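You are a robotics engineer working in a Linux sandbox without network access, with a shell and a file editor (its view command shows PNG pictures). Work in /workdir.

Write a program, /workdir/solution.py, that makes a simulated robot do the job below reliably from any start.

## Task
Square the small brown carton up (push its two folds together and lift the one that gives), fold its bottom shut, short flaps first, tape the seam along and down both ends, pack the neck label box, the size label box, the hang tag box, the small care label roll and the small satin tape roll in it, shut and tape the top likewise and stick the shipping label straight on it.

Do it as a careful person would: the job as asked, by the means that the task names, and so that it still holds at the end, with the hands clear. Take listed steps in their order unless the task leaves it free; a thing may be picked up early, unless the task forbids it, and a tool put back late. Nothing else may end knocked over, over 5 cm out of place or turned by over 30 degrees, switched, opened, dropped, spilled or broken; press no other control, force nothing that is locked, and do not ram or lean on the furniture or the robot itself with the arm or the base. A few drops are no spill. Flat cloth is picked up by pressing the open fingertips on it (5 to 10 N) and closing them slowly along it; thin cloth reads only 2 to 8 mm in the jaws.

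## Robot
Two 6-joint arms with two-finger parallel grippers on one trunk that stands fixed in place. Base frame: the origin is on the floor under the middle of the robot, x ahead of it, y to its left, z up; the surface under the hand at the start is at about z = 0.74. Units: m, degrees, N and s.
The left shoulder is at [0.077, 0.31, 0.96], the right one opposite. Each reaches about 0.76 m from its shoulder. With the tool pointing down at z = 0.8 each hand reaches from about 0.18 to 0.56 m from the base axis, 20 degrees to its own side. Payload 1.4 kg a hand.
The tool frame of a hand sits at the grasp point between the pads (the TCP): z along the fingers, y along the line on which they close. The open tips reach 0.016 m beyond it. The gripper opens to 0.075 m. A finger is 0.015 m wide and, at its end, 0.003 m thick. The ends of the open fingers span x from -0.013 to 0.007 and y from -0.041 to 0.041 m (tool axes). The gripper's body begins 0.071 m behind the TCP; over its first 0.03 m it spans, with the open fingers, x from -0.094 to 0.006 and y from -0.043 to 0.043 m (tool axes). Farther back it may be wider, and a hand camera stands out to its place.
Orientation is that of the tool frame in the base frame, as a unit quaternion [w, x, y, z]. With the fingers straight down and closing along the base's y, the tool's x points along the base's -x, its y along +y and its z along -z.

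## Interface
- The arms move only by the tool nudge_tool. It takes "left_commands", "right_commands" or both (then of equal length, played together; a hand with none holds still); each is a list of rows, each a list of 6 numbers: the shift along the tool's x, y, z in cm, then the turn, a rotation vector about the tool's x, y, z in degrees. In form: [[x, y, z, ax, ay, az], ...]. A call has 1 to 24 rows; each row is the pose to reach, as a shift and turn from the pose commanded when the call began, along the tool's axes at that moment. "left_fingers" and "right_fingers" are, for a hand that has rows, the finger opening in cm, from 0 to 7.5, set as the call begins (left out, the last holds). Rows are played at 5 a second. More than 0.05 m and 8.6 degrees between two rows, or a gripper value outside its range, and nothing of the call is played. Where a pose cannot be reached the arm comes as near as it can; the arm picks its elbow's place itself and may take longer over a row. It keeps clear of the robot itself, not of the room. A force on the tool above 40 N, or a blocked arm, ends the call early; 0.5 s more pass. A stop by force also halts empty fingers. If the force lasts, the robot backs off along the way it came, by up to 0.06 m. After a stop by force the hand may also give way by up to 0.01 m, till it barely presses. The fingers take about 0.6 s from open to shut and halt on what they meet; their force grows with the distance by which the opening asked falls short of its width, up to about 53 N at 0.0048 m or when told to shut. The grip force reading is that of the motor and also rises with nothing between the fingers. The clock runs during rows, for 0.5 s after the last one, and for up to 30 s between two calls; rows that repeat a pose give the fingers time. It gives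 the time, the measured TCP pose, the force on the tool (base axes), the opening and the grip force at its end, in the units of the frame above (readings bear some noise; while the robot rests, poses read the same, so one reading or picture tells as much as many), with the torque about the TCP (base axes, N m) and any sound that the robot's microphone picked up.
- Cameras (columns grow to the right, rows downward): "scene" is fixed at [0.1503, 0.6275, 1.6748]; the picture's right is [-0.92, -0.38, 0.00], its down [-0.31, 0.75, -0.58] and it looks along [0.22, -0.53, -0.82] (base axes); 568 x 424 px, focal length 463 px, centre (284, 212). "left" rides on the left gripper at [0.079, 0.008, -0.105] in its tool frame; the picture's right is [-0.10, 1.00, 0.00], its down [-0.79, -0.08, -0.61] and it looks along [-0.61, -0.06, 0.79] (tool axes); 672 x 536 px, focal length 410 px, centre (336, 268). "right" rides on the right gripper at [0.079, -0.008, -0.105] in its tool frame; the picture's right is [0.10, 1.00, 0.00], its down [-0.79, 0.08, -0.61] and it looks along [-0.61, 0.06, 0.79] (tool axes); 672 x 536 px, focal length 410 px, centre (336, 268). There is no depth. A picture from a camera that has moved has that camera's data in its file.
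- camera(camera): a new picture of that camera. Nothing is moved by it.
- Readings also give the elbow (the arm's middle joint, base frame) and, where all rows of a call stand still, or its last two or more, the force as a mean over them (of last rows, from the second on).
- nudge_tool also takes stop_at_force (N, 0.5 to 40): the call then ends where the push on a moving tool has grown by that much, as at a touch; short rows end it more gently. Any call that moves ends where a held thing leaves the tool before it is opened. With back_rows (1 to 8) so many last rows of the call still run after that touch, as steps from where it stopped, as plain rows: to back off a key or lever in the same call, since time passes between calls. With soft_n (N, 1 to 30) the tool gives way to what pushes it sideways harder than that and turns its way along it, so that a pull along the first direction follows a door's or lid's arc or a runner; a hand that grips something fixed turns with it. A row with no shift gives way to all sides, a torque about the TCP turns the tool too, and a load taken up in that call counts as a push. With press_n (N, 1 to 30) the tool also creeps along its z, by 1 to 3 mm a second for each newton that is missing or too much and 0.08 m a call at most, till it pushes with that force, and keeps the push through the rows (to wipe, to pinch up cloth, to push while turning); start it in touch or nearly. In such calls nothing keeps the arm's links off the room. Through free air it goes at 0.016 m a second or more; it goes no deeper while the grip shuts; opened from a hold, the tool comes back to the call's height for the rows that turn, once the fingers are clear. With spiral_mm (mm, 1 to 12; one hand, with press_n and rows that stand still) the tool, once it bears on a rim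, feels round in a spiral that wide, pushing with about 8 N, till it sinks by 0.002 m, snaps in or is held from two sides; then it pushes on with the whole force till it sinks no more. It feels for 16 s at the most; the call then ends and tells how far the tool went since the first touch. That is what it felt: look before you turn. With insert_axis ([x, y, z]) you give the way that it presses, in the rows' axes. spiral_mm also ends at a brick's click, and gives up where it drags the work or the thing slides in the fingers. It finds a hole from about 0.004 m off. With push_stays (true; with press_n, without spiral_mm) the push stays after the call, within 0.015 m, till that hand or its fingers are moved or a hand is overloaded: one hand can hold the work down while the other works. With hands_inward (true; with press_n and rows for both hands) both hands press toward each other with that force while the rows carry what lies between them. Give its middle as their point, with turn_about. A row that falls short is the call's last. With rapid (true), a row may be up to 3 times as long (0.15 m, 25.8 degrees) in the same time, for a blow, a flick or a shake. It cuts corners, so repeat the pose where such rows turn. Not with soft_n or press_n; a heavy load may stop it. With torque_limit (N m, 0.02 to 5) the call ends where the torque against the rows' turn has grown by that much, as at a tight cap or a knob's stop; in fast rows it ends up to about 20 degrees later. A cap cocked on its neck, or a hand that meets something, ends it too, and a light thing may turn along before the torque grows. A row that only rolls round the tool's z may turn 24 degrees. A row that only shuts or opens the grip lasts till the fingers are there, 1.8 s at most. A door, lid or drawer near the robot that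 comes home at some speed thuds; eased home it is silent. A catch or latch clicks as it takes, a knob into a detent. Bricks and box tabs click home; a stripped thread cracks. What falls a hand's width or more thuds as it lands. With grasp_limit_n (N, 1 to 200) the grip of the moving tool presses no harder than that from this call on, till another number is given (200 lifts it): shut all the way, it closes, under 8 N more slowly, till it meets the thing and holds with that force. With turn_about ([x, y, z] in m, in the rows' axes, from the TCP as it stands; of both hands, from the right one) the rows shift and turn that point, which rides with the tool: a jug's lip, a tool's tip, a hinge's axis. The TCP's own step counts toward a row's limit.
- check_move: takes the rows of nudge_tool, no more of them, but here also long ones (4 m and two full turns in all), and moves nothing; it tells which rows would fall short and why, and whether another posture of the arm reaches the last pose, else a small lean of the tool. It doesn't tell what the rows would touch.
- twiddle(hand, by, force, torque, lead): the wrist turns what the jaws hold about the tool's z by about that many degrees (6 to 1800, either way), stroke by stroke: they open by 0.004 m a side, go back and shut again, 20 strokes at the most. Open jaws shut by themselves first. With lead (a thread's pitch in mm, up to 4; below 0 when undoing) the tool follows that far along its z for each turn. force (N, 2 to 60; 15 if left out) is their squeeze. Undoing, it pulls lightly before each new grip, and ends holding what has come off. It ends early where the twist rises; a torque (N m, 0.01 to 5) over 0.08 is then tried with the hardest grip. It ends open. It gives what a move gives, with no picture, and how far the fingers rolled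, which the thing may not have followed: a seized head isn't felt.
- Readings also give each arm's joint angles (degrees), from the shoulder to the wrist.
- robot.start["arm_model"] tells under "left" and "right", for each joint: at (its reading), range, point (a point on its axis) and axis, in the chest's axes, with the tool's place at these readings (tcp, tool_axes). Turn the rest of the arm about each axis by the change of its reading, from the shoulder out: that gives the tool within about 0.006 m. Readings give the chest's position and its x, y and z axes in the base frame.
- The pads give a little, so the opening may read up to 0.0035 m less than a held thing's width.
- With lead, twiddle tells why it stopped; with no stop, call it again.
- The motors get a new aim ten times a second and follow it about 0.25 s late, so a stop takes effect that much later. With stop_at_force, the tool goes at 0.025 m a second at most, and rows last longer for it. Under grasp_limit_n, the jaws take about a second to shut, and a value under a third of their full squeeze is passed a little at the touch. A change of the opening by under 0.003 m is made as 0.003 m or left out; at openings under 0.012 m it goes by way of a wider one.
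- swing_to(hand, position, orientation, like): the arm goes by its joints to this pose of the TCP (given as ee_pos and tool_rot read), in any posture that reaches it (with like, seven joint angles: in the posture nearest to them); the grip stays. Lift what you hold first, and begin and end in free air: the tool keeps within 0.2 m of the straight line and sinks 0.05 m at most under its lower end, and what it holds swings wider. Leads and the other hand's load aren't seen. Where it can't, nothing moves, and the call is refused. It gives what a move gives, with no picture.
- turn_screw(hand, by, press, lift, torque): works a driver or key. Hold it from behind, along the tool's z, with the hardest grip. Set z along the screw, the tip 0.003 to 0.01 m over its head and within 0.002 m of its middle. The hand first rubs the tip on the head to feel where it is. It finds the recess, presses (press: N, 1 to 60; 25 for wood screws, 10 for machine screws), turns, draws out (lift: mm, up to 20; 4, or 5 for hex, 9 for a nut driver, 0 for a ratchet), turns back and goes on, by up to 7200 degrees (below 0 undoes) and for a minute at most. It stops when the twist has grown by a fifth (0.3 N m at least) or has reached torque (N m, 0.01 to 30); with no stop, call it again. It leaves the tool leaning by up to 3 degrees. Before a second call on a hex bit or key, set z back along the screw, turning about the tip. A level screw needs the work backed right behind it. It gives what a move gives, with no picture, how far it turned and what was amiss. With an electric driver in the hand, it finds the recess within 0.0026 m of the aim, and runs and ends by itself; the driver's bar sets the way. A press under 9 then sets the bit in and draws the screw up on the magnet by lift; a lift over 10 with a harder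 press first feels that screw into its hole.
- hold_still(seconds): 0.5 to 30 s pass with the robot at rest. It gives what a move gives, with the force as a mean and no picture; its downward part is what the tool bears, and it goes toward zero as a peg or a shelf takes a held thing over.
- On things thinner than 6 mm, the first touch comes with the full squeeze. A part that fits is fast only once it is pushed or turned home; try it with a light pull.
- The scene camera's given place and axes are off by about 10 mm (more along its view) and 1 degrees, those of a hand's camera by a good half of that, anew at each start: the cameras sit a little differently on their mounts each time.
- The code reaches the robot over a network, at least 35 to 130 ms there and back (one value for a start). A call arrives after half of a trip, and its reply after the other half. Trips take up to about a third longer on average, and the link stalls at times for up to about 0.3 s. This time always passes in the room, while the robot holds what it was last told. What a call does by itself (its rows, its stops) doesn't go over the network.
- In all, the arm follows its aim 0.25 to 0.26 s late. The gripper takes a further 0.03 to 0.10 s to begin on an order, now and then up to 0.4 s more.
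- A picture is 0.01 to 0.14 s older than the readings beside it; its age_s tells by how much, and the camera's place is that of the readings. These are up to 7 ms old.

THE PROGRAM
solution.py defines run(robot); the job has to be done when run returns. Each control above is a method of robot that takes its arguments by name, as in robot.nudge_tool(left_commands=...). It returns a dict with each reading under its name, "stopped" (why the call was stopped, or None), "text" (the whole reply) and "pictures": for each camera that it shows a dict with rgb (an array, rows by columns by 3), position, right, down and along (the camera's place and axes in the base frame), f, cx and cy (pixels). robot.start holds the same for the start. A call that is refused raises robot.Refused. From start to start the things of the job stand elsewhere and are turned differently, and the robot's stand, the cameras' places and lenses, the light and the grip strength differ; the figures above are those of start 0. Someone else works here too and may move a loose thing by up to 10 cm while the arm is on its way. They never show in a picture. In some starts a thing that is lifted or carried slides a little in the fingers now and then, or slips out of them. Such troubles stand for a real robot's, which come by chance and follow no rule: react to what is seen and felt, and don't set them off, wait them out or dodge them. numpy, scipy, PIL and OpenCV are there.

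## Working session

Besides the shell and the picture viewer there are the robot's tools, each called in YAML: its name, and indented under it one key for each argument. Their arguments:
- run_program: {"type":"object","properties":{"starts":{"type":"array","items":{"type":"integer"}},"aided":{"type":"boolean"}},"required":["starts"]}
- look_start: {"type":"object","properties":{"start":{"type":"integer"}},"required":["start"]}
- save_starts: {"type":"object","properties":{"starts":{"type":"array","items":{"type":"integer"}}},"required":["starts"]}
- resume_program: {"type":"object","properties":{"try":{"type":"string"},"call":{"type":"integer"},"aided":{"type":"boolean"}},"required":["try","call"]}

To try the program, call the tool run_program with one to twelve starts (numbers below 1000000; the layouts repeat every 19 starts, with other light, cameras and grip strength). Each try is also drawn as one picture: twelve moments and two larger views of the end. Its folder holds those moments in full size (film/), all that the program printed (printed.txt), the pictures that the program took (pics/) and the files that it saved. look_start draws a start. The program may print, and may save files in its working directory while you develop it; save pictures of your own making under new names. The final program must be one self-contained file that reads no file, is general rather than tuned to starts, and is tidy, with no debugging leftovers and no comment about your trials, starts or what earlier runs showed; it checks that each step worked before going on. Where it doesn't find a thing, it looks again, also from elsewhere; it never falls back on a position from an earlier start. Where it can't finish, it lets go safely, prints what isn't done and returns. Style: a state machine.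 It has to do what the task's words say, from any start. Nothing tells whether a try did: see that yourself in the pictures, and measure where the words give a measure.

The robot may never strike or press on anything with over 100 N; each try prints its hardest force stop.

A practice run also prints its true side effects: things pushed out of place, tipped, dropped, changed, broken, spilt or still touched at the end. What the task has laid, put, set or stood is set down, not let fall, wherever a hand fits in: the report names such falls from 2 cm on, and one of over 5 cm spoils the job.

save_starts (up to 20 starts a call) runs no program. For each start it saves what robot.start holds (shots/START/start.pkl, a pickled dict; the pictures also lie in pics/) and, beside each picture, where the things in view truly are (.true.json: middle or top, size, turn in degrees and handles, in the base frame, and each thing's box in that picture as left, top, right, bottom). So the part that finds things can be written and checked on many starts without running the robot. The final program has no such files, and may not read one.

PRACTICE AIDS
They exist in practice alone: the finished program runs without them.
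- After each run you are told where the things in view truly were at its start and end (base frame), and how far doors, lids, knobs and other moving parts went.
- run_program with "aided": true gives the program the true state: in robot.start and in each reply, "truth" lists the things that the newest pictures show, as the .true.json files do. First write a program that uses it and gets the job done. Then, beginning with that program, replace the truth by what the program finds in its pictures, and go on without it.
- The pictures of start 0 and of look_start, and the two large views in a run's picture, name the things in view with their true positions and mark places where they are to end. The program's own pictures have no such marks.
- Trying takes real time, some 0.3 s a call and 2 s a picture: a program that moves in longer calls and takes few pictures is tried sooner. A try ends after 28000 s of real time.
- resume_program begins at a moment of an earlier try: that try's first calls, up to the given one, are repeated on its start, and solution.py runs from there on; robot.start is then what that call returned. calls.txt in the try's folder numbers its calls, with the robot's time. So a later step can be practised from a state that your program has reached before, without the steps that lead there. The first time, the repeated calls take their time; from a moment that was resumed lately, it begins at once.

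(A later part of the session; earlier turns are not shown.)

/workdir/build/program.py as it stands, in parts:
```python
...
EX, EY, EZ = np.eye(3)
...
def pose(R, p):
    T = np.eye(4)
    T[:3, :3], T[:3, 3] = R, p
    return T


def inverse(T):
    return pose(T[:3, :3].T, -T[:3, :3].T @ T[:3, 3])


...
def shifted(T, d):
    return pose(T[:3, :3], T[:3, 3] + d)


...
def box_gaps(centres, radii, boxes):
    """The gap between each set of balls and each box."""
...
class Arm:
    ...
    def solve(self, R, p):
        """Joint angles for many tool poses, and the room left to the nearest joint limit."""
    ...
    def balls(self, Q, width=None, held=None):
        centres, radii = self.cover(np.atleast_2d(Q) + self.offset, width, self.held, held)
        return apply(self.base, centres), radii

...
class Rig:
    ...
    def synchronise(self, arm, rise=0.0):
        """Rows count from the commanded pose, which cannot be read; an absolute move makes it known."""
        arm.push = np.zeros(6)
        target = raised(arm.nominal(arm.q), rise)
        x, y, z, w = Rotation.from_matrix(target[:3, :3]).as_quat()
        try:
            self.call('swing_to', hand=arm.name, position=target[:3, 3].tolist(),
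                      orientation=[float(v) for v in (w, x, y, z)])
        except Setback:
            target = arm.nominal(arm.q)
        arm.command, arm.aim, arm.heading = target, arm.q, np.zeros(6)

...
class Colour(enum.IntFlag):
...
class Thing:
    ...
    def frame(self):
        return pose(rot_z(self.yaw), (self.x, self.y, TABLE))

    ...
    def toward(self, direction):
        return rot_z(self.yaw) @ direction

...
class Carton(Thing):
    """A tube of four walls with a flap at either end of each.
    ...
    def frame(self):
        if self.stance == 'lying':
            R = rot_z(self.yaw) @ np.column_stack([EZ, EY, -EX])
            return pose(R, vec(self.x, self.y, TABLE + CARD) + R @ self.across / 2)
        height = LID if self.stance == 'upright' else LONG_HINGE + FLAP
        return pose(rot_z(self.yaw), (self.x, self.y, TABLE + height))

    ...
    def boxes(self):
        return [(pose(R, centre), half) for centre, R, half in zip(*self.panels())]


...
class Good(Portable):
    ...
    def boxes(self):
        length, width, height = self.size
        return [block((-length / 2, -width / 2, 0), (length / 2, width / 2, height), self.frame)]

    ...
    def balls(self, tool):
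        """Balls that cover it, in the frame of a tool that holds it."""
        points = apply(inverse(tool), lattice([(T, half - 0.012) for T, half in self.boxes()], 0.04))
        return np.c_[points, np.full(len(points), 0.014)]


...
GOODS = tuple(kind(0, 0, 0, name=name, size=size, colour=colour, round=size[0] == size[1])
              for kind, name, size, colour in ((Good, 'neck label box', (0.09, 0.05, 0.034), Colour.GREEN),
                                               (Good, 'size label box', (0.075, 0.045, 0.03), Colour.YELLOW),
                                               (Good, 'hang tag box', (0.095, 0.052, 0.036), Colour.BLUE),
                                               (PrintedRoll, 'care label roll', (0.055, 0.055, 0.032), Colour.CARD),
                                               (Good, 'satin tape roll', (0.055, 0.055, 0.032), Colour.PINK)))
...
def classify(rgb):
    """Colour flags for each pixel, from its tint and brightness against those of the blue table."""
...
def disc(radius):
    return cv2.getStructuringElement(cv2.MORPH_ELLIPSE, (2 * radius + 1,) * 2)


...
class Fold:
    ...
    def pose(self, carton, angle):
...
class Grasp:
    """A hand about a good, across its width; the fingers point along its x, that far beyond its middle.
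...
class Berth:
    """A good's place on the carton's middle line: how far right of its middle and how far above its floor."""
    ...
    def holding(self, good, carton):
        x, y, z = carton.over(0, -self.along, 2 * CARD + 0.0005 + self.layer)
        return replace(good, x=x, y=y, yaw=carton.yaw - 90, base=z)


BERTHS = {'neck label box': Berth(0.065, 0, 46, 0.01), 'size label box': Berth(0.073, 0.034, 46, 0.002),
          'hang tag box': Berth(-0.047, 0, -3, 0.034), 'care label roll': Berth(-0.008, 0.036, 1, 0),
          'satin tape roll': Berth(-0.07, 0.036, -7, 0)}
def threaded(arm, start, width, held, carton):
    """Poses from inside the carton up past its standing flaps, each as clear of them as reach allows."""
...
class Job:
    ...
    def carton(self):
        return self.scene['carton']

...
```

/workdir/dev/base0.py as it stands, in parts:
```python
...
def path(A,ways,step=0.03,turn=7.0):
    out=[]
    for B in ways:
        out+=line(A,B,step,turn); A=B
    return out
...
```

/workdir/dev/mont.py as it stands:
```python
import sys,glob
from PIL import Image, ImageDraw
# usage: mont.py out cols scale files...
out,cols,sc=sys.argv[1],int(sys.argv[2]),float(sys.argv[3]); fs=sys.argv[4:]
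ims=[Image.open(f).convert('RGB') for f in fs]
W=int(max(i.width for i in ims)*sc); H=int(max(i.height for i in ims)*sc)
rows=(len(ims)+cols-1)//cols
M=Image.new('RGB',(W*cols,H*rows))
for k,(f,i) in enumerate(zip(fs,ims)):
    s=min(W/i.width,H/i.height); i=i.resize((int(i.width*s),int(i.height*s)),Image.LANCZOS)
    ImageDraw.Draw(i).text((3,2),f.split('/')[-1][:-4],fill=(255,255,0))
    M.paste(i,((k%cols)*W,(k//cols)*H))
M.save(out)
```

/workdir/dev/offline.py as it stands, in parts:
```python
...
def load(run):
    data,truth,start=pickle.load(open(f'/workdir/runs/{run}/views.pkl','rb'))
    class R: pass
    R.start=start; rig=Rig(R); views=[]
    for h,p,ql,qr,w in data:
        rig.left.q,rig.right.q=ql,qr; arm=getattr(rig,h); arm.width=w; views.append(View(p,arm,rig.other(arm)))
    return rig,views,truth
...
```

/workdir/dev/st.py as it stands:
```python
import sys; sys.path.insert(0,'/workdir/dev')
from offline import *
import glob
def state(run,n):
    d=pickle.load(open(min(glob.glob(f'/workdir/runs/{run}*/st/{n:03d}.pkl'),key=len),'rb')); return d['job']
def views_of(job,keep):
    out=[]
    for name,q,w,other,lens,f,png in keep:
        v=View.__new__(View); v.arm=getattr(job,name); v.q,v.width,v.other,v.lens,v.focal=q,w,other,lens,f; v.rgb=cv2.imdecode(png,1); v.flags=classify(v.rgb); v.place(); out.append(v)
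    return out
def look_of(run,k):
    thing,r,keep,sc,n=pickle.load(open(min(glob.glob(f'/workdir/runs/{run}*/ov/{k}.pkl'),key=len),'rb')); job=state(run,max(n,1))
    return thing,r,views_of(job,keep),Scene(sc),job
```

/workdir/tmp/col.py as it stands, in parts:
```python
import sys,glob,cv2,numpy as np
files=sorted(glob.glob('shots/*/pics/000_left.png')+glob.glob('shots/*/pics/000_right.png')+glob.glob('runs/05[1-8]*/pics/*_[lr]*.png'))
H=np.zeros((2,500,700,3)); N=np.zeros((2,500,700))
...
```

View /workdir/tmp/m.png

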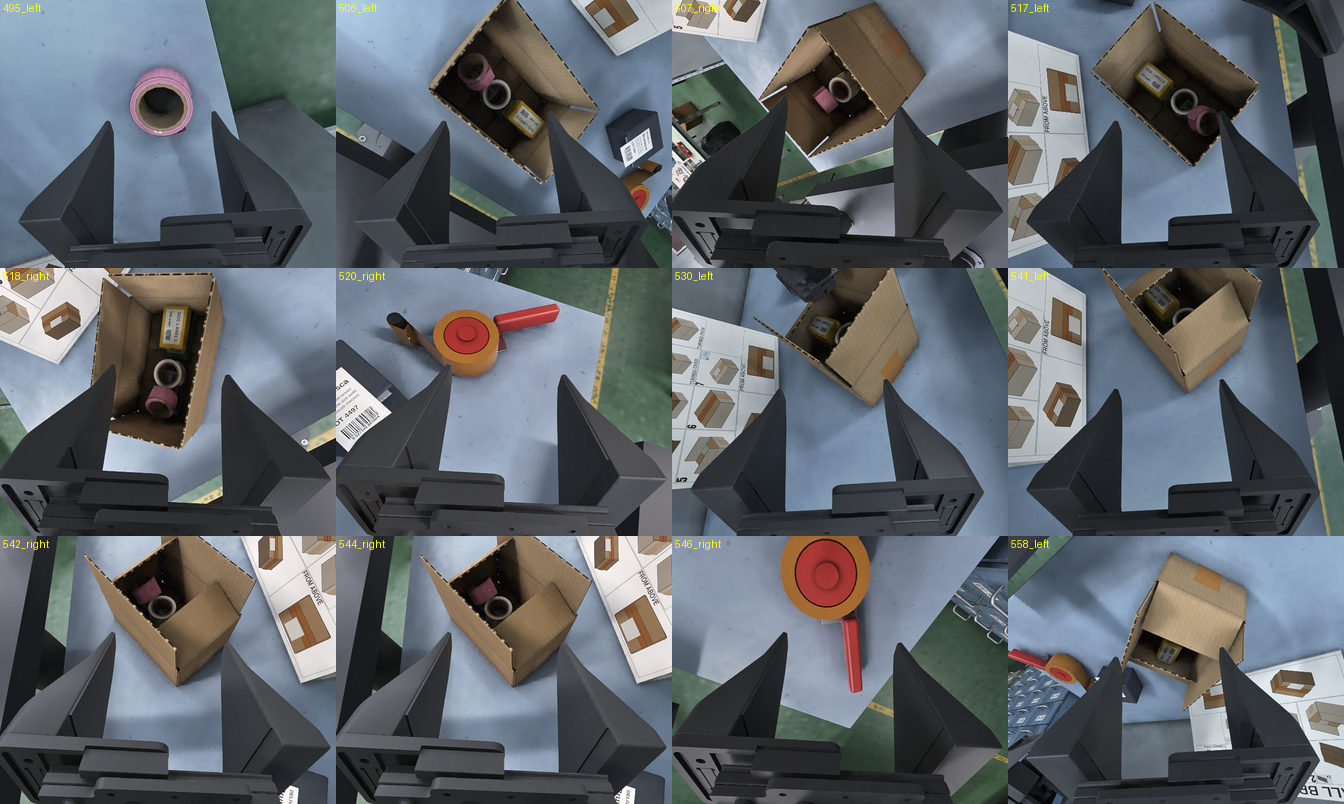

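```bash
cd /workdir && cat > tmp/pk2.py <<'EOF'
import sys; sys.path.insert(0,'/workdir/dev')
from st import *
# last pictures in which the pink roll is seen inside card
tiles=[]
for d in sys.argv[1:]:
    got=[]
    for f in sorted(glob.glob(f'/workdir/runs/{d}/pics/*.png'),key=lambda f:int(os.path.basename(f).split('_')[0]))[-45:]:
        rgb=cv2.imread(f)[...,::-1].copy(); r,g,b=np.log(cv2.GaussianBlur(rgb,(0,0),1).astype(np.float32)+6).transpose(2,0,1)
        pink=((g-(r+b)/2<-.16)&(r-b>-.1)&(r-b<.5)).astype(np.uint8); pink=cv2.morphologyEx(pink,cv2.MORPH_OPEN,disc(1))
        fl=classify(rgb); card=(fl&int(Colour.CARD|Colour.DARK|Colour.TAPE))>0
        n,lab,st,c=cv2.connectedComponentsWithStats(cv2.dilate(pink,disc(3)))
        if n<2: continue
        k=1+st[1:,4].argmax(); x,y=map(int,c[k])
        if st[k,4]<1500: continue
        tab=(fl&int(Colour.TABLE))>0
        if tab[max(y-50,0):y+50,max(x-50,0):x+50].mean()>.15: continue
        crop=cv2.getRectSubPix(rgb,(200,200),(float(x),float(y))); crop=(255*(crop/255.)**.6).astype(np.uint8)
        cv2.putText(crop,d[-3:]+' '+os.path.basename(f)[:-4],(2,14),0,.45,(255,255,0),1); got.append(crop)
    got=got[:3]; tiles+=got+[np.zeros((200,200,3),np.uint8)]*(3-len(got))
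tiles+=[np.zeros((200,200,3),np.uint8)]*(-len(tiles)%6)
cv2.imwrite('/workdir/tmp/m.png',np.vstack([np.hstack(tiles[i:i+6]) for i in range(0,len(tiles),6)])[...,::-1])
EOF
python tmp/pk2.py 100_start{131,126,127,124,125,128,129,130,132,133,134,135}
```

```text
Traceback (most recent call last):
  File "/workdir/tmp/pk2.py", line 7, in <module>
    for f in sorted(glob.glob(f'/workdir/runs/{d}/pics/*.png'),key=lambda f:int(os.path.basename(f).split('_')[0]))[-45:]:
             ~~~~~~^^^^^^^^^^^^^^^^^^^^^^^^^^^^^^^^^^^^^^^^^^^^^^^^^^^^^^^^^^^^^^^^^^^^^^^^^^^^^^^^^^^^^^^^^^^^^^^^
  File "/workdir/tmp/pk2.py", line 7, in <lambda>
    for f in sorted(glob.glob(f'/workdir/runs/{d}/pics/*.png'),key=lambda f:int(os.path.basename(f).split('_')[0]))[-45:]:
                                                                                ^^
NameError: name 'os' is not defined. Did you mean: 'cos'? Or did you forget to import 'os'?
```

View /workdir/tmp/m.png

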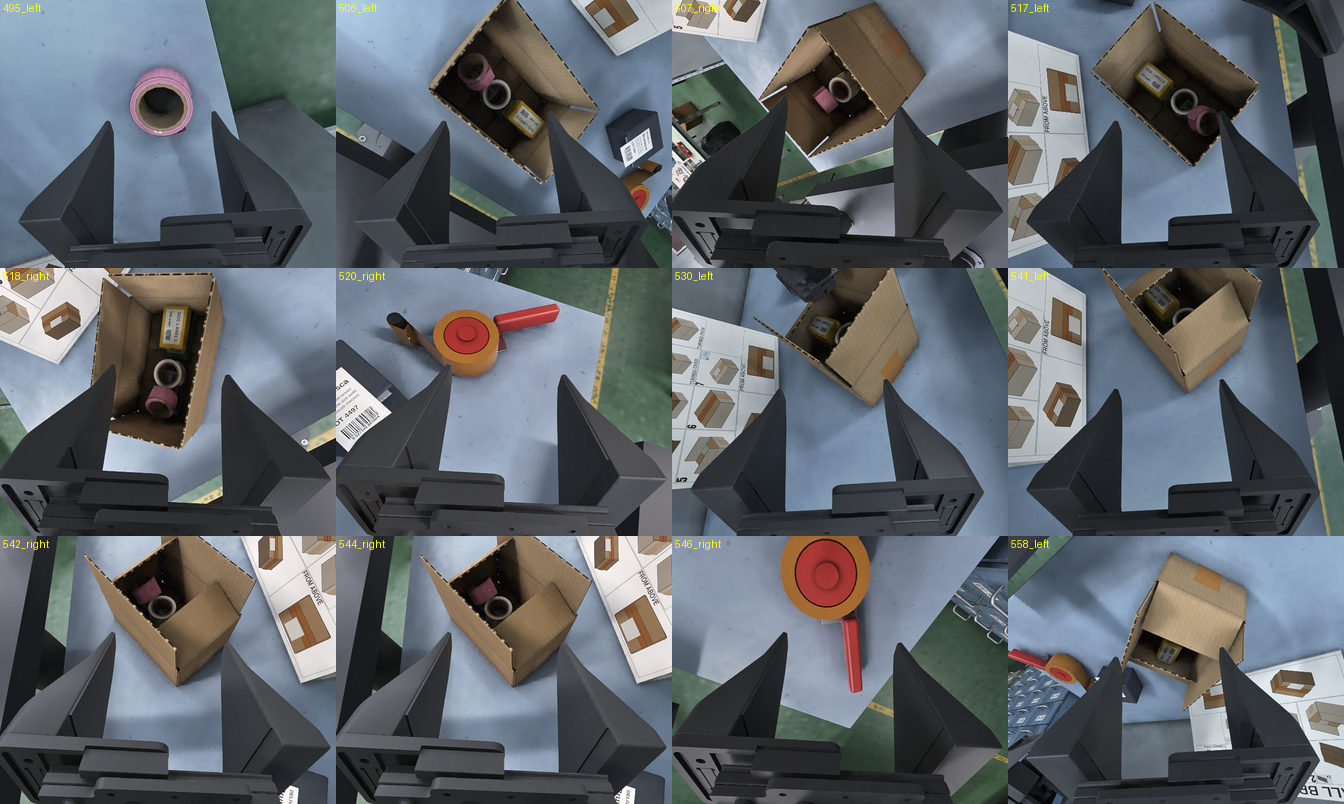

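```bash
cd /workdir && sed -i '1s/import sys;/import sys,os;/' tmp/pk2.py && python tmp/pk2.py 100_start{131,126,127,124,125,128,129,130,132,133,134,135} && echo ok
```

```text
ok
```

View /workdir/tmp/m.png

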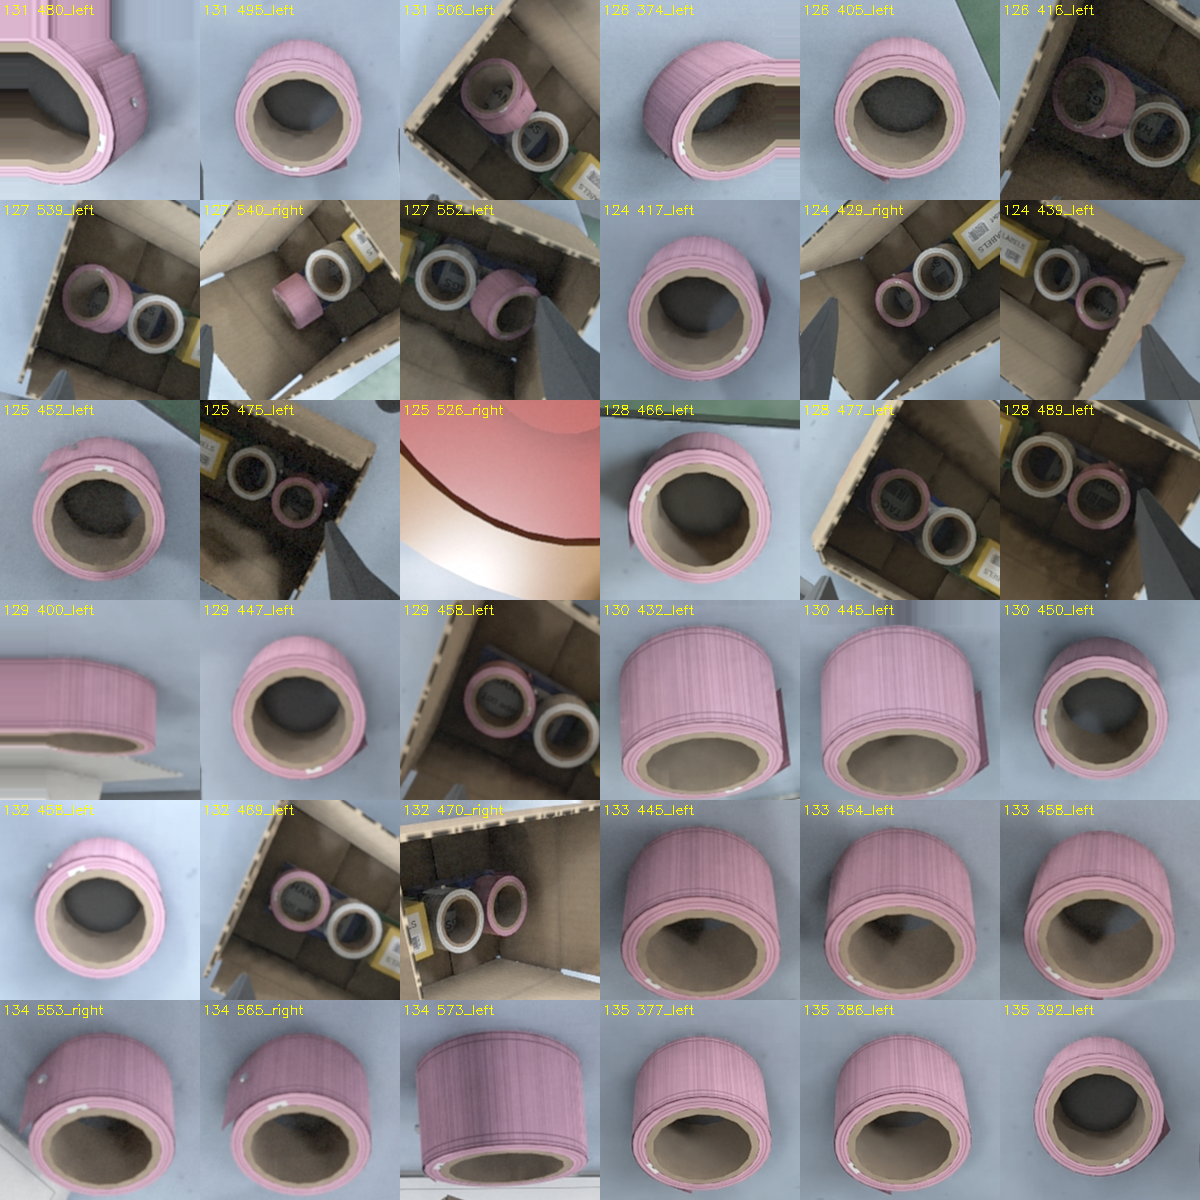

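```bash
cd /workdir && cat > tmp/th.py <<'EOF'
import sys; sys.path.insert(0,'/workdir/dev')
from st import *
np.set_printoptions(precision=0,suppress=True,linewidth=200)
job=state('099_start121',18); left=job.left
def show(name,berth,lead,carton):
    good=[g for g in GOODS if g.name==name][0]; b=berth.holding(good,carton); g=Grasp(left,b,berth.pitch,berth.offset); T=g.pose(b)
    held=b.balls(T); op=good.size[1]+.012
    way=threaded(left,shifted(T,carton.toward((0,lead,0.006))),op,held,carton)
    Q,room=left.solve(np.array([w[:3,:3] for w in [T]+way]),np.array([w[:3,3] for w in [T]+way]))
    gaps=box_gaps(*left.balls(Q,op,None),carton.boxes()[:8]).min(1)
    c=[(w@inverse(T)@b.frame)[:3,3]-b.frame[:3,3] for w in way]
    print(name[:5],berth.along,berth.pitch,'left',np.array([1000*x@carton.toward(EY) for x in c]),'up',np.array([1000*x[2] for x in c[:3]]),'gap',gaps*1000,'room %.0f'%room.min())
for pl in ((.39,.01,0),(.35,.01,0),(.45,.01,0)):
    c=Carton(*pl,'upright',87.5); print(pl)
    for n in list(BERTHS)[2:]: show(n,BERTHS[n],.006,c)
    for al,lead in ((.005,.016),):
        for p in (1,5,10): show('care label roll',Berth(al,.036,p,0),lead,c)
    for al,lead in ((-.064,.008),):
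        for p in (-7,-4): show('satin tape roll',Berth(al,.036,p,0),lead,c)
EOF
python tmp/th.py
```

```text
(0.39, 0.01, 0)
hang  -0.047 -3 left [  6.  -4.  -6.  -6.  -6.  -7.  -9. -13. -15. -19. -23. -25.] up [ 6. 24. 40.] gap [ 1. -5. 12. 15. 15. 15. 18. 24. 32. 36. 42. 52. 66.] room 22
care  -0.008 1 left [ 6.  6.  6.  5.  5.  3.  0. -3.  1. -2.] up [ 6. 24. 42.] gap [ 7.  9. 13. 13. 15. 21. 29. 33. 39. 48. 62.] room 22
satin -0.07 -7 left [  6.  -4.  -4.  -7. -12. -13. -16. -18. -20. -22.] up [ 6. 24. 42.] gap [13. 13. 13. 13. 15. 21. 29. 33. 38. 48. 60.] room 21
care  0.005 1 left [16. 16. 16. 15. 15. 18. 15. 19. 16. 13.] up [ 6. 24. 42.] gap [ 6. 10. 13. 13. 15. 21. 29. 33. 39. 48. 62.] room 22
care  0.005 5 left [16. 16. 16. 16. 16. 15. 18. 15. 12. 10.] up [ 6. 24. 42.] gap [ 6.  1. 13. 13. 15. 22. 29. 33. 39. 48. 62.] room 22
care  0.005 10 left [16. 17. 17. 17. 17. 17. 21. 18. 15. 13.] up [ 6. 24. 42.] gap [-8. -8. 13. 13. 15. 21. 29. 33. 39. 48. 62.] room 22
satin -0.064 -7 left [  8.   2.   2.  -6.  -6.  -6.  -9. -11. -13. -15.] up [ 6. 24. 42.] gap [13. 13. 13. 13. 15. 21. 29. 33. 38. 48. 60.] room 21
satin -0.064 -4 left [  8.   2.   2.  -5.  -5.  -5.  -8. -11. -13. -15.] up [ 6. 24. 42.] gap [13. 13. 13. 13. 15. 21. 29. 33. 39. 48. 61.] room 21
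(0.35, 0.01, 0)
hang  -0.047 -3 left [  6.  -4.  -6.  -6.  -6.  -6.  -6.  -9. -11. -15. -12. -16.] up [ 6. 24. 40.] gap [ 1. -5. 12. 15. 15. 15. 18. 24. 32. 36. 42. 52. 65.] room 22
care  -0.008 1 left [6. 6. 6. 5. 5. 5. 3. 0. 4. 1.] up [ 6. 24. 42.] gap [ 7.  9. 13. 13. 15. 21. 29. 33. 39. 48. 61.] room 22
satin -0.07 -7 left [  6.  -4.  -4.  -7. -12. -12. -13. -11. -13.  -9.] up [ 6. 24. 42.] gap [13. 13. 13. 13. 15. 21. 28. 33. 38. 47. 60.] room 21
care  0.005 1 left [16. 16. 16. 15. 15. 15. 13. 10. 14. 11.] up [ 6. 24. 42.] gap [ 6. 10. 13. 13. 15. 21. 29. 33. 39. 48. 61.] room 22
care  0.005 5 left [16. 16. 16. 16. 16. 16. 15. 13. 10.  7.] up [ 6. 24. 42.] gap [ 6.  1. 13. 13. 15. 22. 29. 33. 39. 48. 61.] room 22
care  0.005 10 left [16. 17. 17. 17. 17. 17. 17. 16. 13. 10.] up [ 6. 24. 42.] gap [-8. -8. 13. 13. 15. 21. 29. 33. 39. 48. 61.] room 22
satin -0.064 -7 left [ 8.  2.  2. -6. -6. -6. -6. -4. -6. -2.] up [ 6. 24. 42.] gap [13. 13. 13. 13. 15. 21. 29. 33. 38. 47. 60.] room 21
satin -0.064 -4 left [  8.   2.   2.  -5.  -5.  -5.  -5.  -8. -11. -12.] up [ 6. 24. 42.] gap [13. 13. 13. 13. 15. 21. 29. 33. 39. 48. 60.] room 21
(0.45, 0.01, 0)
hang  -0.047 -3 left [  6.  -4.  -6.  -7.  -9. -13. -15. -17. -21. -18. -22. -27.] up [ 6. 24. 41.] gap [ 1. -5. 12. 15. 15. 15. 18. 24. 29. 32. 39. 50. 65.] room 17
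care  -0.008 1 left [ 6.  5.  8.  7. 10.  7.  5.  8.  6.  3.] up [ 6. 24. 42.] gap [ 7.  9. 13. 13. 15. 22. 29. 33. 39. 49. 62.] room 18
satin -0.07 -7 left [  6.  -5.  -7. -10. -13. -14. -15. -18. -19. -22.] up [ 6. 24. 42.] gap [13. 13. 13. 13. 15. 21. 29. 33. 39. 47. 60.] room 21
care  0.005 1 left [16. 20. 18. 22. 25. 22. 20. 23. 21. 18.] up [ 6. 24. 42.] gap [ 6. 10. 13. 13. 15. 22. 29. 33. 39. 49. 62.] room 12
care  0.005 5 left [16. 16. 15. 13. 17. 14. 17. 15. 12.  9.] up [ 6. 24. 42.] gap [ 6.  1. 13. 13. 15. 22. 29. 33. 39. 49. 62.] room 20
care  0.005 10 left [16. 17. 17. 16. 20. 17. 20. 18. 15. 12.] up [ 6. 24. 42.] gap [-8. -8. 13. 13. 15. 21. 29. 33. 39. 49. 62.] room 23
satin -0.064 -7 left [  8.   2.   0.  -3.  -4.  -6.  -8. -11. -12. -15.] up [ 6. 24. 42.] gap [13. 13. 13. 13. 15. 21. 28. 33. 39. 47. 60.] room 21
satin -0.064 -4 left [  8.   2.   2.  -6.  -8.  -9. -12. -15. -17. -19.] up [ 6. 24. 42.] gap [13. 13. 13. 13. 15. 21. 28. 33. 39. 48. 60.] room 21
```

```bash
cd /workdir && cat > tmp/ends.py <<'EOF'
import sys,glob,cv2,numpy as np
tiles=[]
for d in sorted(glob.glob(f'/workdir/runs/{sys.argv[1]}_start*')):
    f=sorted(glob.glob(d+'/film/*.png'))[-1]; im=cv2.imread(f); h,w=im.shape[:2]
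    c=im[int(h*.3):,int(w*.3):int(w*.3)+int(h*.7)]; c=cv2.resize(c,(300,300),interpolation=cv2.INTER_CUBIC); cv2.putText(c,d[-3:],(4,18),0,.6,(0,255,255),2); tiles.append(c)
tiles+=[tiles[0]*0]*(-len(tiles)%4)
cv2.imwrite('/workdir/tmp/m.png',np.vstack([np.hstack(tiles[i:i+4]) for i in range(0,len(tiles),4)]))
EOF
python tmp/ends.py 100; ls runs/100_start127/pics | grep png | head -70 | tr '\n' ' '
```

```text
000_left.png 000_right.png 000_scene.png 005_left.png 007_left.png 008_right.png 011_left.png 012_right.png 014_left.png 015_right.png 019_left.png 021_left.png 024_left.png 026_left.png 029_left.png 031_left.png 034_left.png 036_left.png 039_left.png 043_right.png 045_right.png 048_right.png 050_right.png 053_right.png 055_right.png 058_right.png 060_right.png 062_right.png 065_left.png 067_left.png 070_right.png 072_left.png 075_left.png 077_right.png 080_left.png 082_right.png 086_right.png 088_right.png 090_right.png 093_left.png 095_right.png 097_left.png 100_left.png 102_right.png 104_right.png 112_left.png 113_right.png 115_right.png 118_right.png 120_left.png 122_left.png 123_right.png 125_right.png 127_right.png 130_right.png 133_left.png 134_right.png 138_left.png 140_left.png 142_left.png 145_left.png 147_left.png 149_left.png 151_left.png 154_left.png 156_left.png 160_right.png 162_right.png 164_right.png 167_right.png 
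```

View /workdir/tmp/m.png

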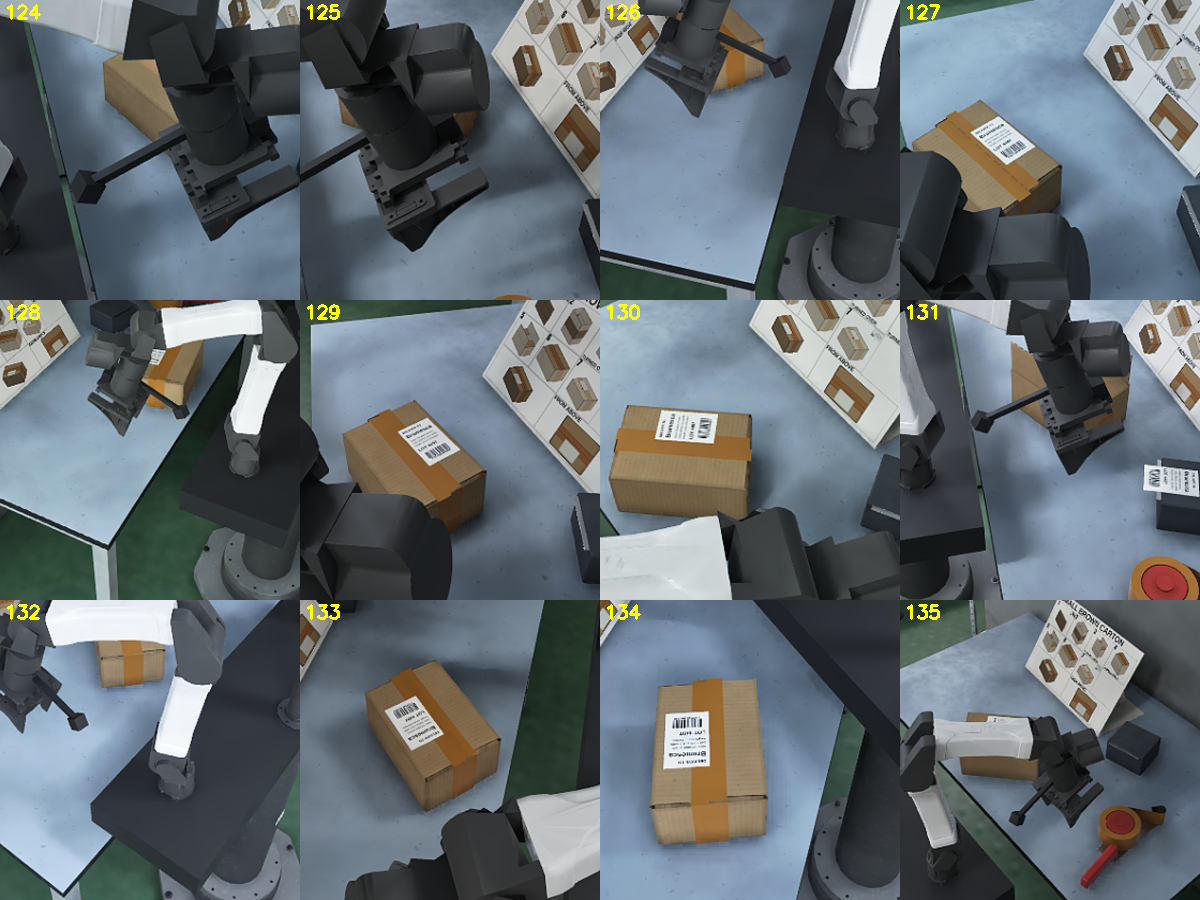

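```bash
cd /workdir && cat > tmp/ends2.py <<'EOF'
import sys,os,json; sys.path.insert(0,'/workdir/dev')
from st import *
rows=[]; W,H=224,150
for d in [d for a in sys.argv[1:] for d in sorted(glob.glob(f'/workdir/runs/{a}'))]:
    fs=sorted(glob.glob(d+'/pics/*_[lr]*.png'),key=lambda f:int(os.path.basename(f).split('_')[0])); got=[]; last=None
    for f in fs[35:]:
        try: j=json.load(open(f[:-4]+'.json'))
        except Exception: continue
        if j['along'][2]<-.72: continue
        rgb=cv2.imread(f)[...,::-1].copy(); fl=classify(rgb)[:330]
        if ((fl&int(Colour.CARD|Colour.TAPE))>0).mean()>.2 and j['position'][2]<1.05:
            if last and np.allclose(last,j['position'],atol=.01): got.pop()
            got.append(f); last=j['position']
    got=got[:2]+got[2:][-2:]; got+=[None]*(4-len(got))+[[f for f in fs if 'left' in f][-1]]
    row=[]
    for f in got:
        im=np.zeros((H,W,3),np.uint8) if f is None else cv2.resize(cv2.imread(f)[:400,36:636],(W,H),interpolation=cv2.INTER_AREA)
        if f: cv2.putText(im,d[-3:]+' '+os.path.basename(f)[:-4],(2,12),0,.42,(0,255,255),1)
        row.append(im)
    rows.append(np.hstack(row))
cv2.imwrite('/workdir/tmp/m.png',np.vstack(rows))
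EOF
python tmp/ends2.py '100_start1*'
```

```text
(no output)
```

View /workdir/tmp/m.png

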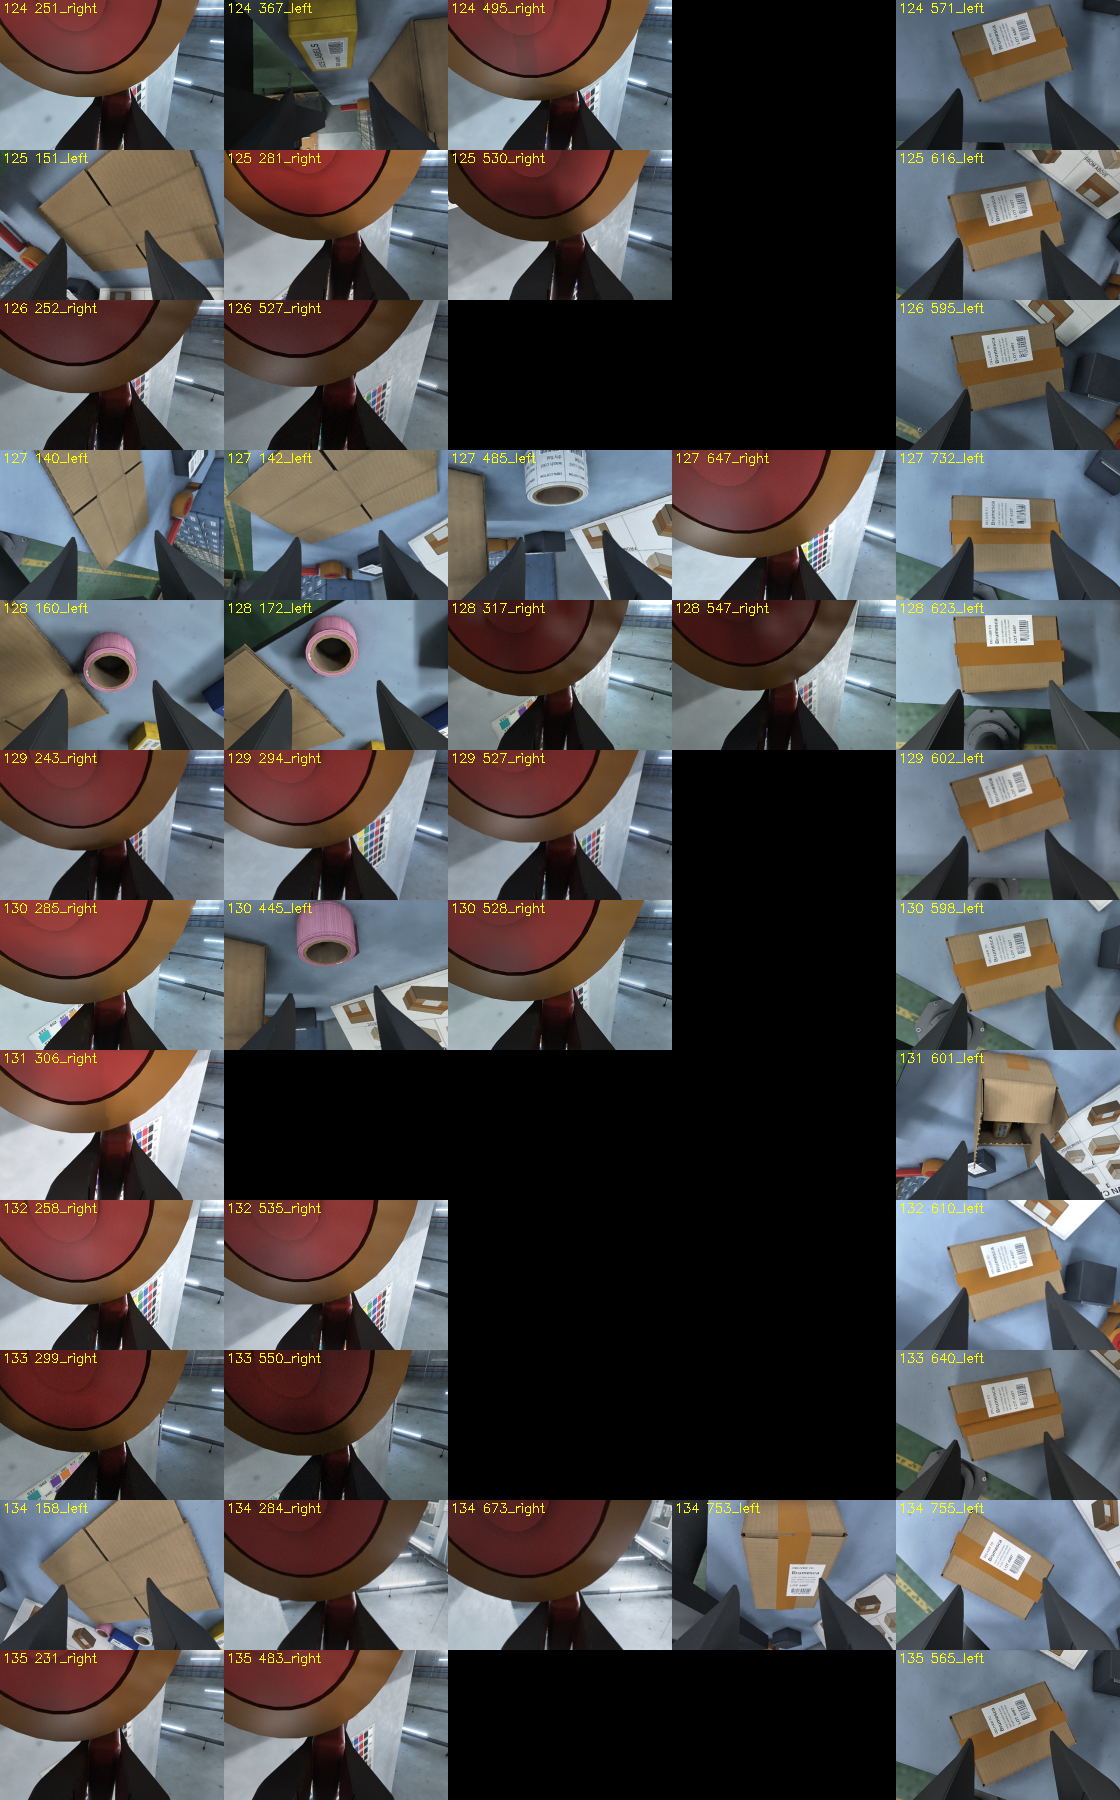

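```bash
cd /workdir && cat > tmp/ends2.py <<'EOF'
import sys,os,json,glob,cv2,numpy as np
rows=[]; W,H=200,133
for d in [d for a in sys.argv[1:] for d in sorted(glob.glob(f'/workdir/runs/{a}'))]:
    fs=[]
    for f in sorted(glob.glob(d+'/pics/*_[lr]*.png'),key=lambda f:int(os.path.basename(f).split('_')[0]))[35:]:
        j=json.load(open(f[:-4]+'.json')); 
        if fs and np.allclose(fs[-1][1]['position'],j['position'],atol=.01): fs.pop()
        fs.append((f,j))
    ups=[i for i,(f,j) in enumerate(fs) if j['along'][2]>0 and 'right' in f]
    ups=[i for i,k in zip(ups,ups[1:]+[9999]) if k-i>22]; got=[]
    for i in ups[:2]:
        rest=[f for f,_ in fs[i+1:]]; k=[n for n,f in enumerate(rest) if 'left' in f]
        rest=rest[k[0]:] if k else []
        l=[f for f in rest if 'left' in f]; r=[f for f in rest if 'right' in f]; got+=[l[2],r[2]] if len(l)>2 and len(r)>2 else [None,None]
        if len(got)==2: got.insert(0,l[0] if l else None)
    got+=[None]*(5-len(got))+[[f for f,_ in fs if 'left' in f][-1]]
    row=[]
    for f in got:
        im=np.zeros((H,W,3),np.uint8) if f is None else cv2.resize(cv2.imread(f)[:400,36:636],(W,H),interpolation=cv2.INTER_AREA)
        if f: cv2.putText(im,d[-3:]+' '+os.path.basename(f)[:-4],(2,12),0,.42,(0,255,255),1)
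        row.append(im)
    rows.append(np.hstack(row))
cv2.imwrite('/workdir/tmp/m.png',np.vstack(rows))
EOF
python tmp/ends2.py '100_start1*'
```

```text
(no output)
```

View /workdir/tmp/m.png

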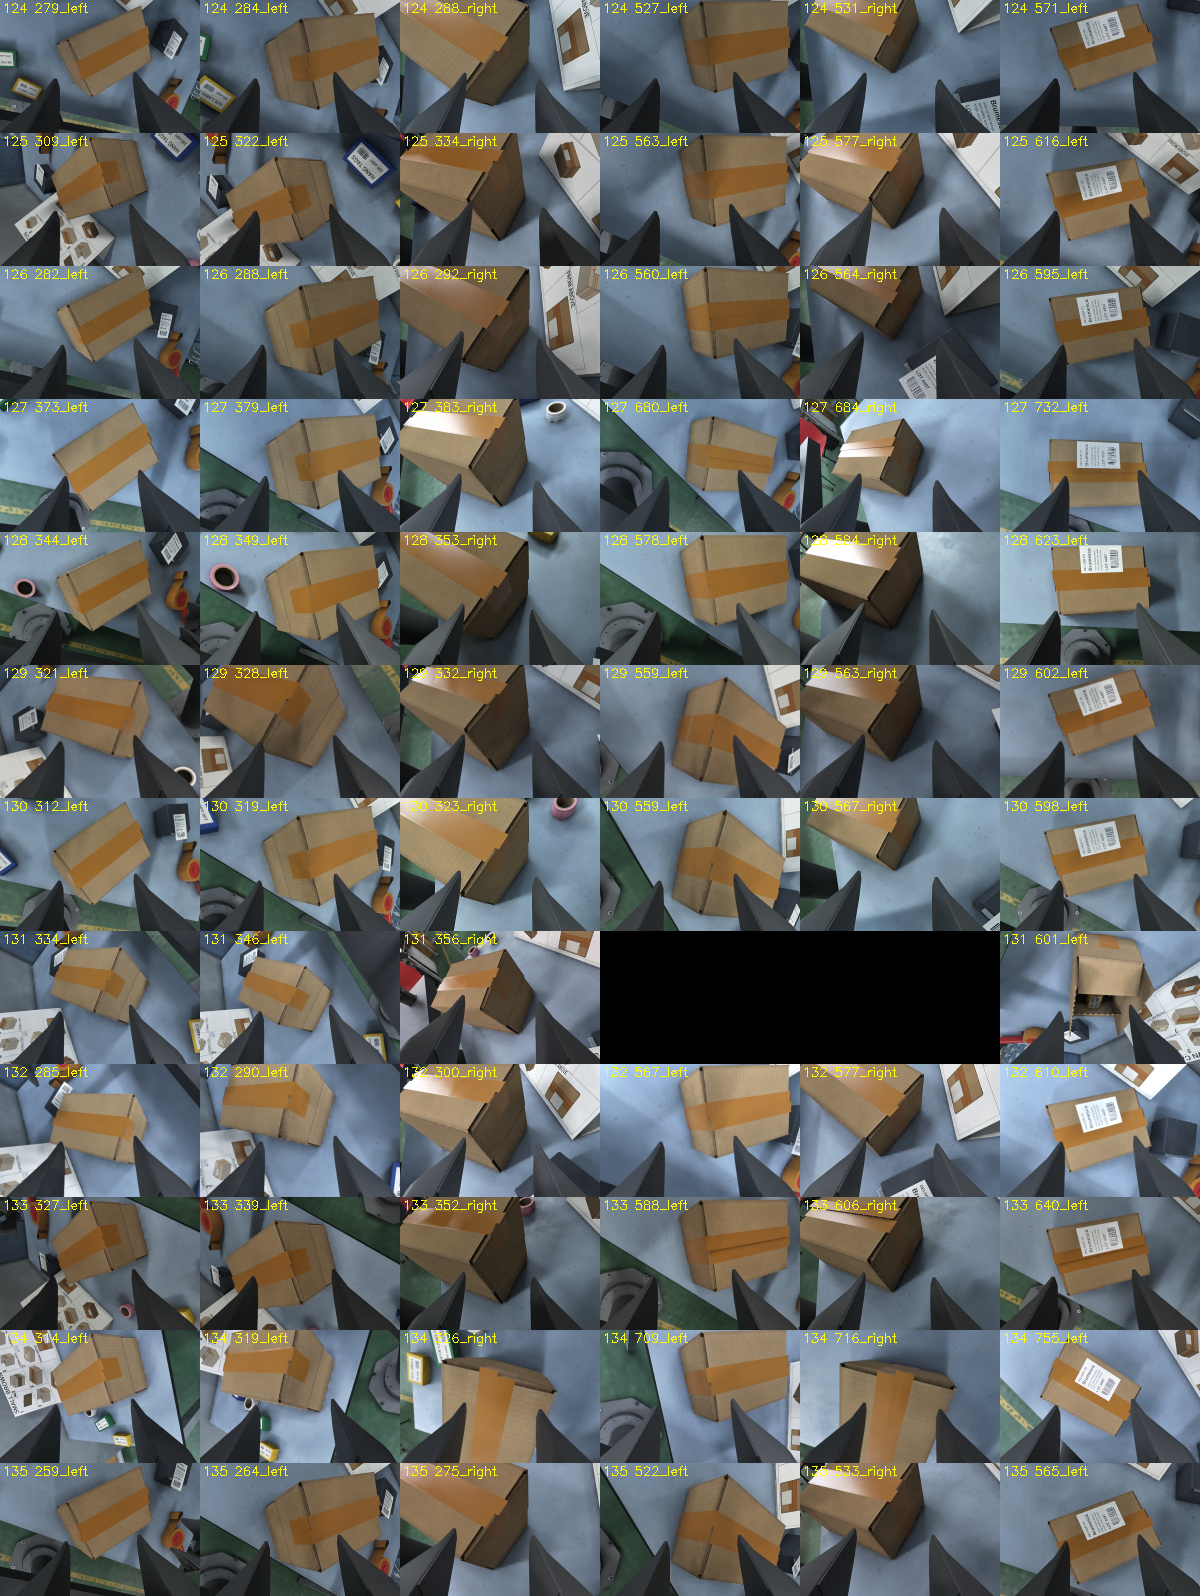

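```bash
cd /workdir && cat > tmp/z.py <<'EOF'
import sys,cv2,numpy as np
cols=int(sys.argv[1]); W=1200//cols; H=W*2//3; t=[]
for a in sys.argv[3:]:
    s,n=a.split(':'); im=cv2.imread(f'/workdir/runs/{sys.argv[2]}_start{s}/pics/{n}.png')[:320,110:590]
    im=(255*(im/255.)**.55).astype(np.uint8); h=cv2.cvtColor(im,cv2.COLOR_BGR2HSV); h[...,1]=np.clip(h[...,1]*1.6,0,255); im=cv2.resize(cv2.cvtColor(h,cv2.COLOR_HSV2BGR),(W,H),interpolation=cv2.INTER_AREA)
    cv2.putText(im,a,(2,14),0,.5,(0,255,255),1); t.append(im)
t+=[t[0]*0]*(-len(t)%cols); cv2.imwrite('/workdir/tmp/m.png',np.vstack([np.hstack(t[i:i+cols]) for i in range(0,len(t),cols)]))
EOF
python tmp/z.py 4 100 133:588_left 133:606_right 133:640_left 127:680_left 124:531_right 125:577_right 126:564_right 127:684_right 128:584_right 129:563_right 130:567_right 132:577_right 135:533_right 128:353_right 129:332_right 130:323_right 132:300_right 133:352_right 127:383_right 135:275_right
```

```text
(no output)
```

View /workdir/tmp/m.png

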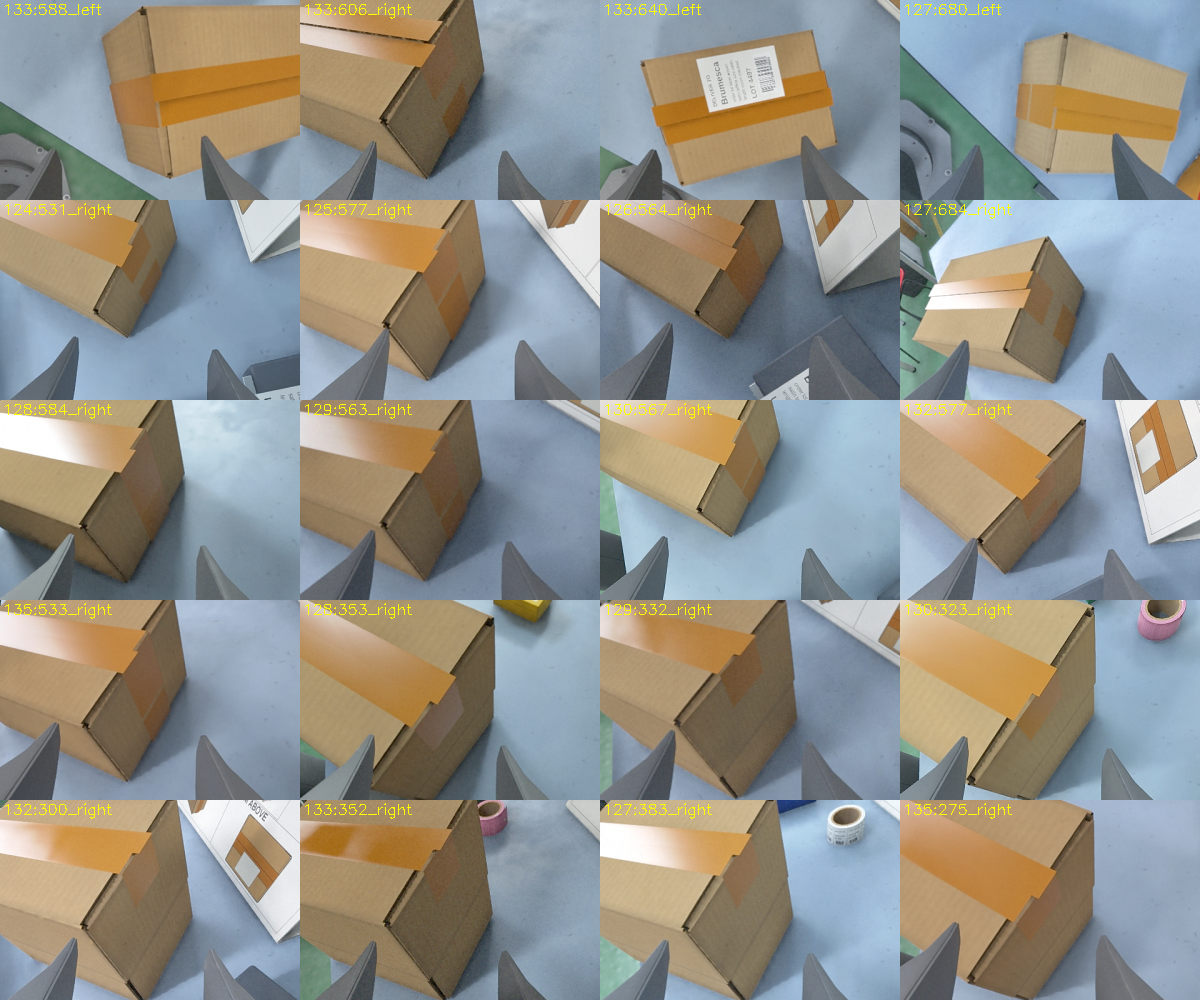

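```bash
cd /workdir
ls runs/100_start132/pics | grep png | awk -F_ '$1>=395 && $1<=470' | tr '\n' ' '; python dev/mont.py tmp/m.png 5 0.36 $(ls runs/100_start132/pics/*.png | awk -F/ '{split($NF,a,"_"); if (a[1]>=392 && a[1]<=450) print}')
```

```text
395_left.png 397_left.png 399_left.png 401_left.png 403_left.png 405_left.png 410_left.png 412_left.png 414_left.png 416_left.png 418_left.png 421_left.png 431_left.png 433_left.png 435_left.png 437_left.png 438_right.png 440_left.png 443_left.png 453_left.png 454_right.png 456_left.png 458_left.png 469_left.png 470_right.png 
```

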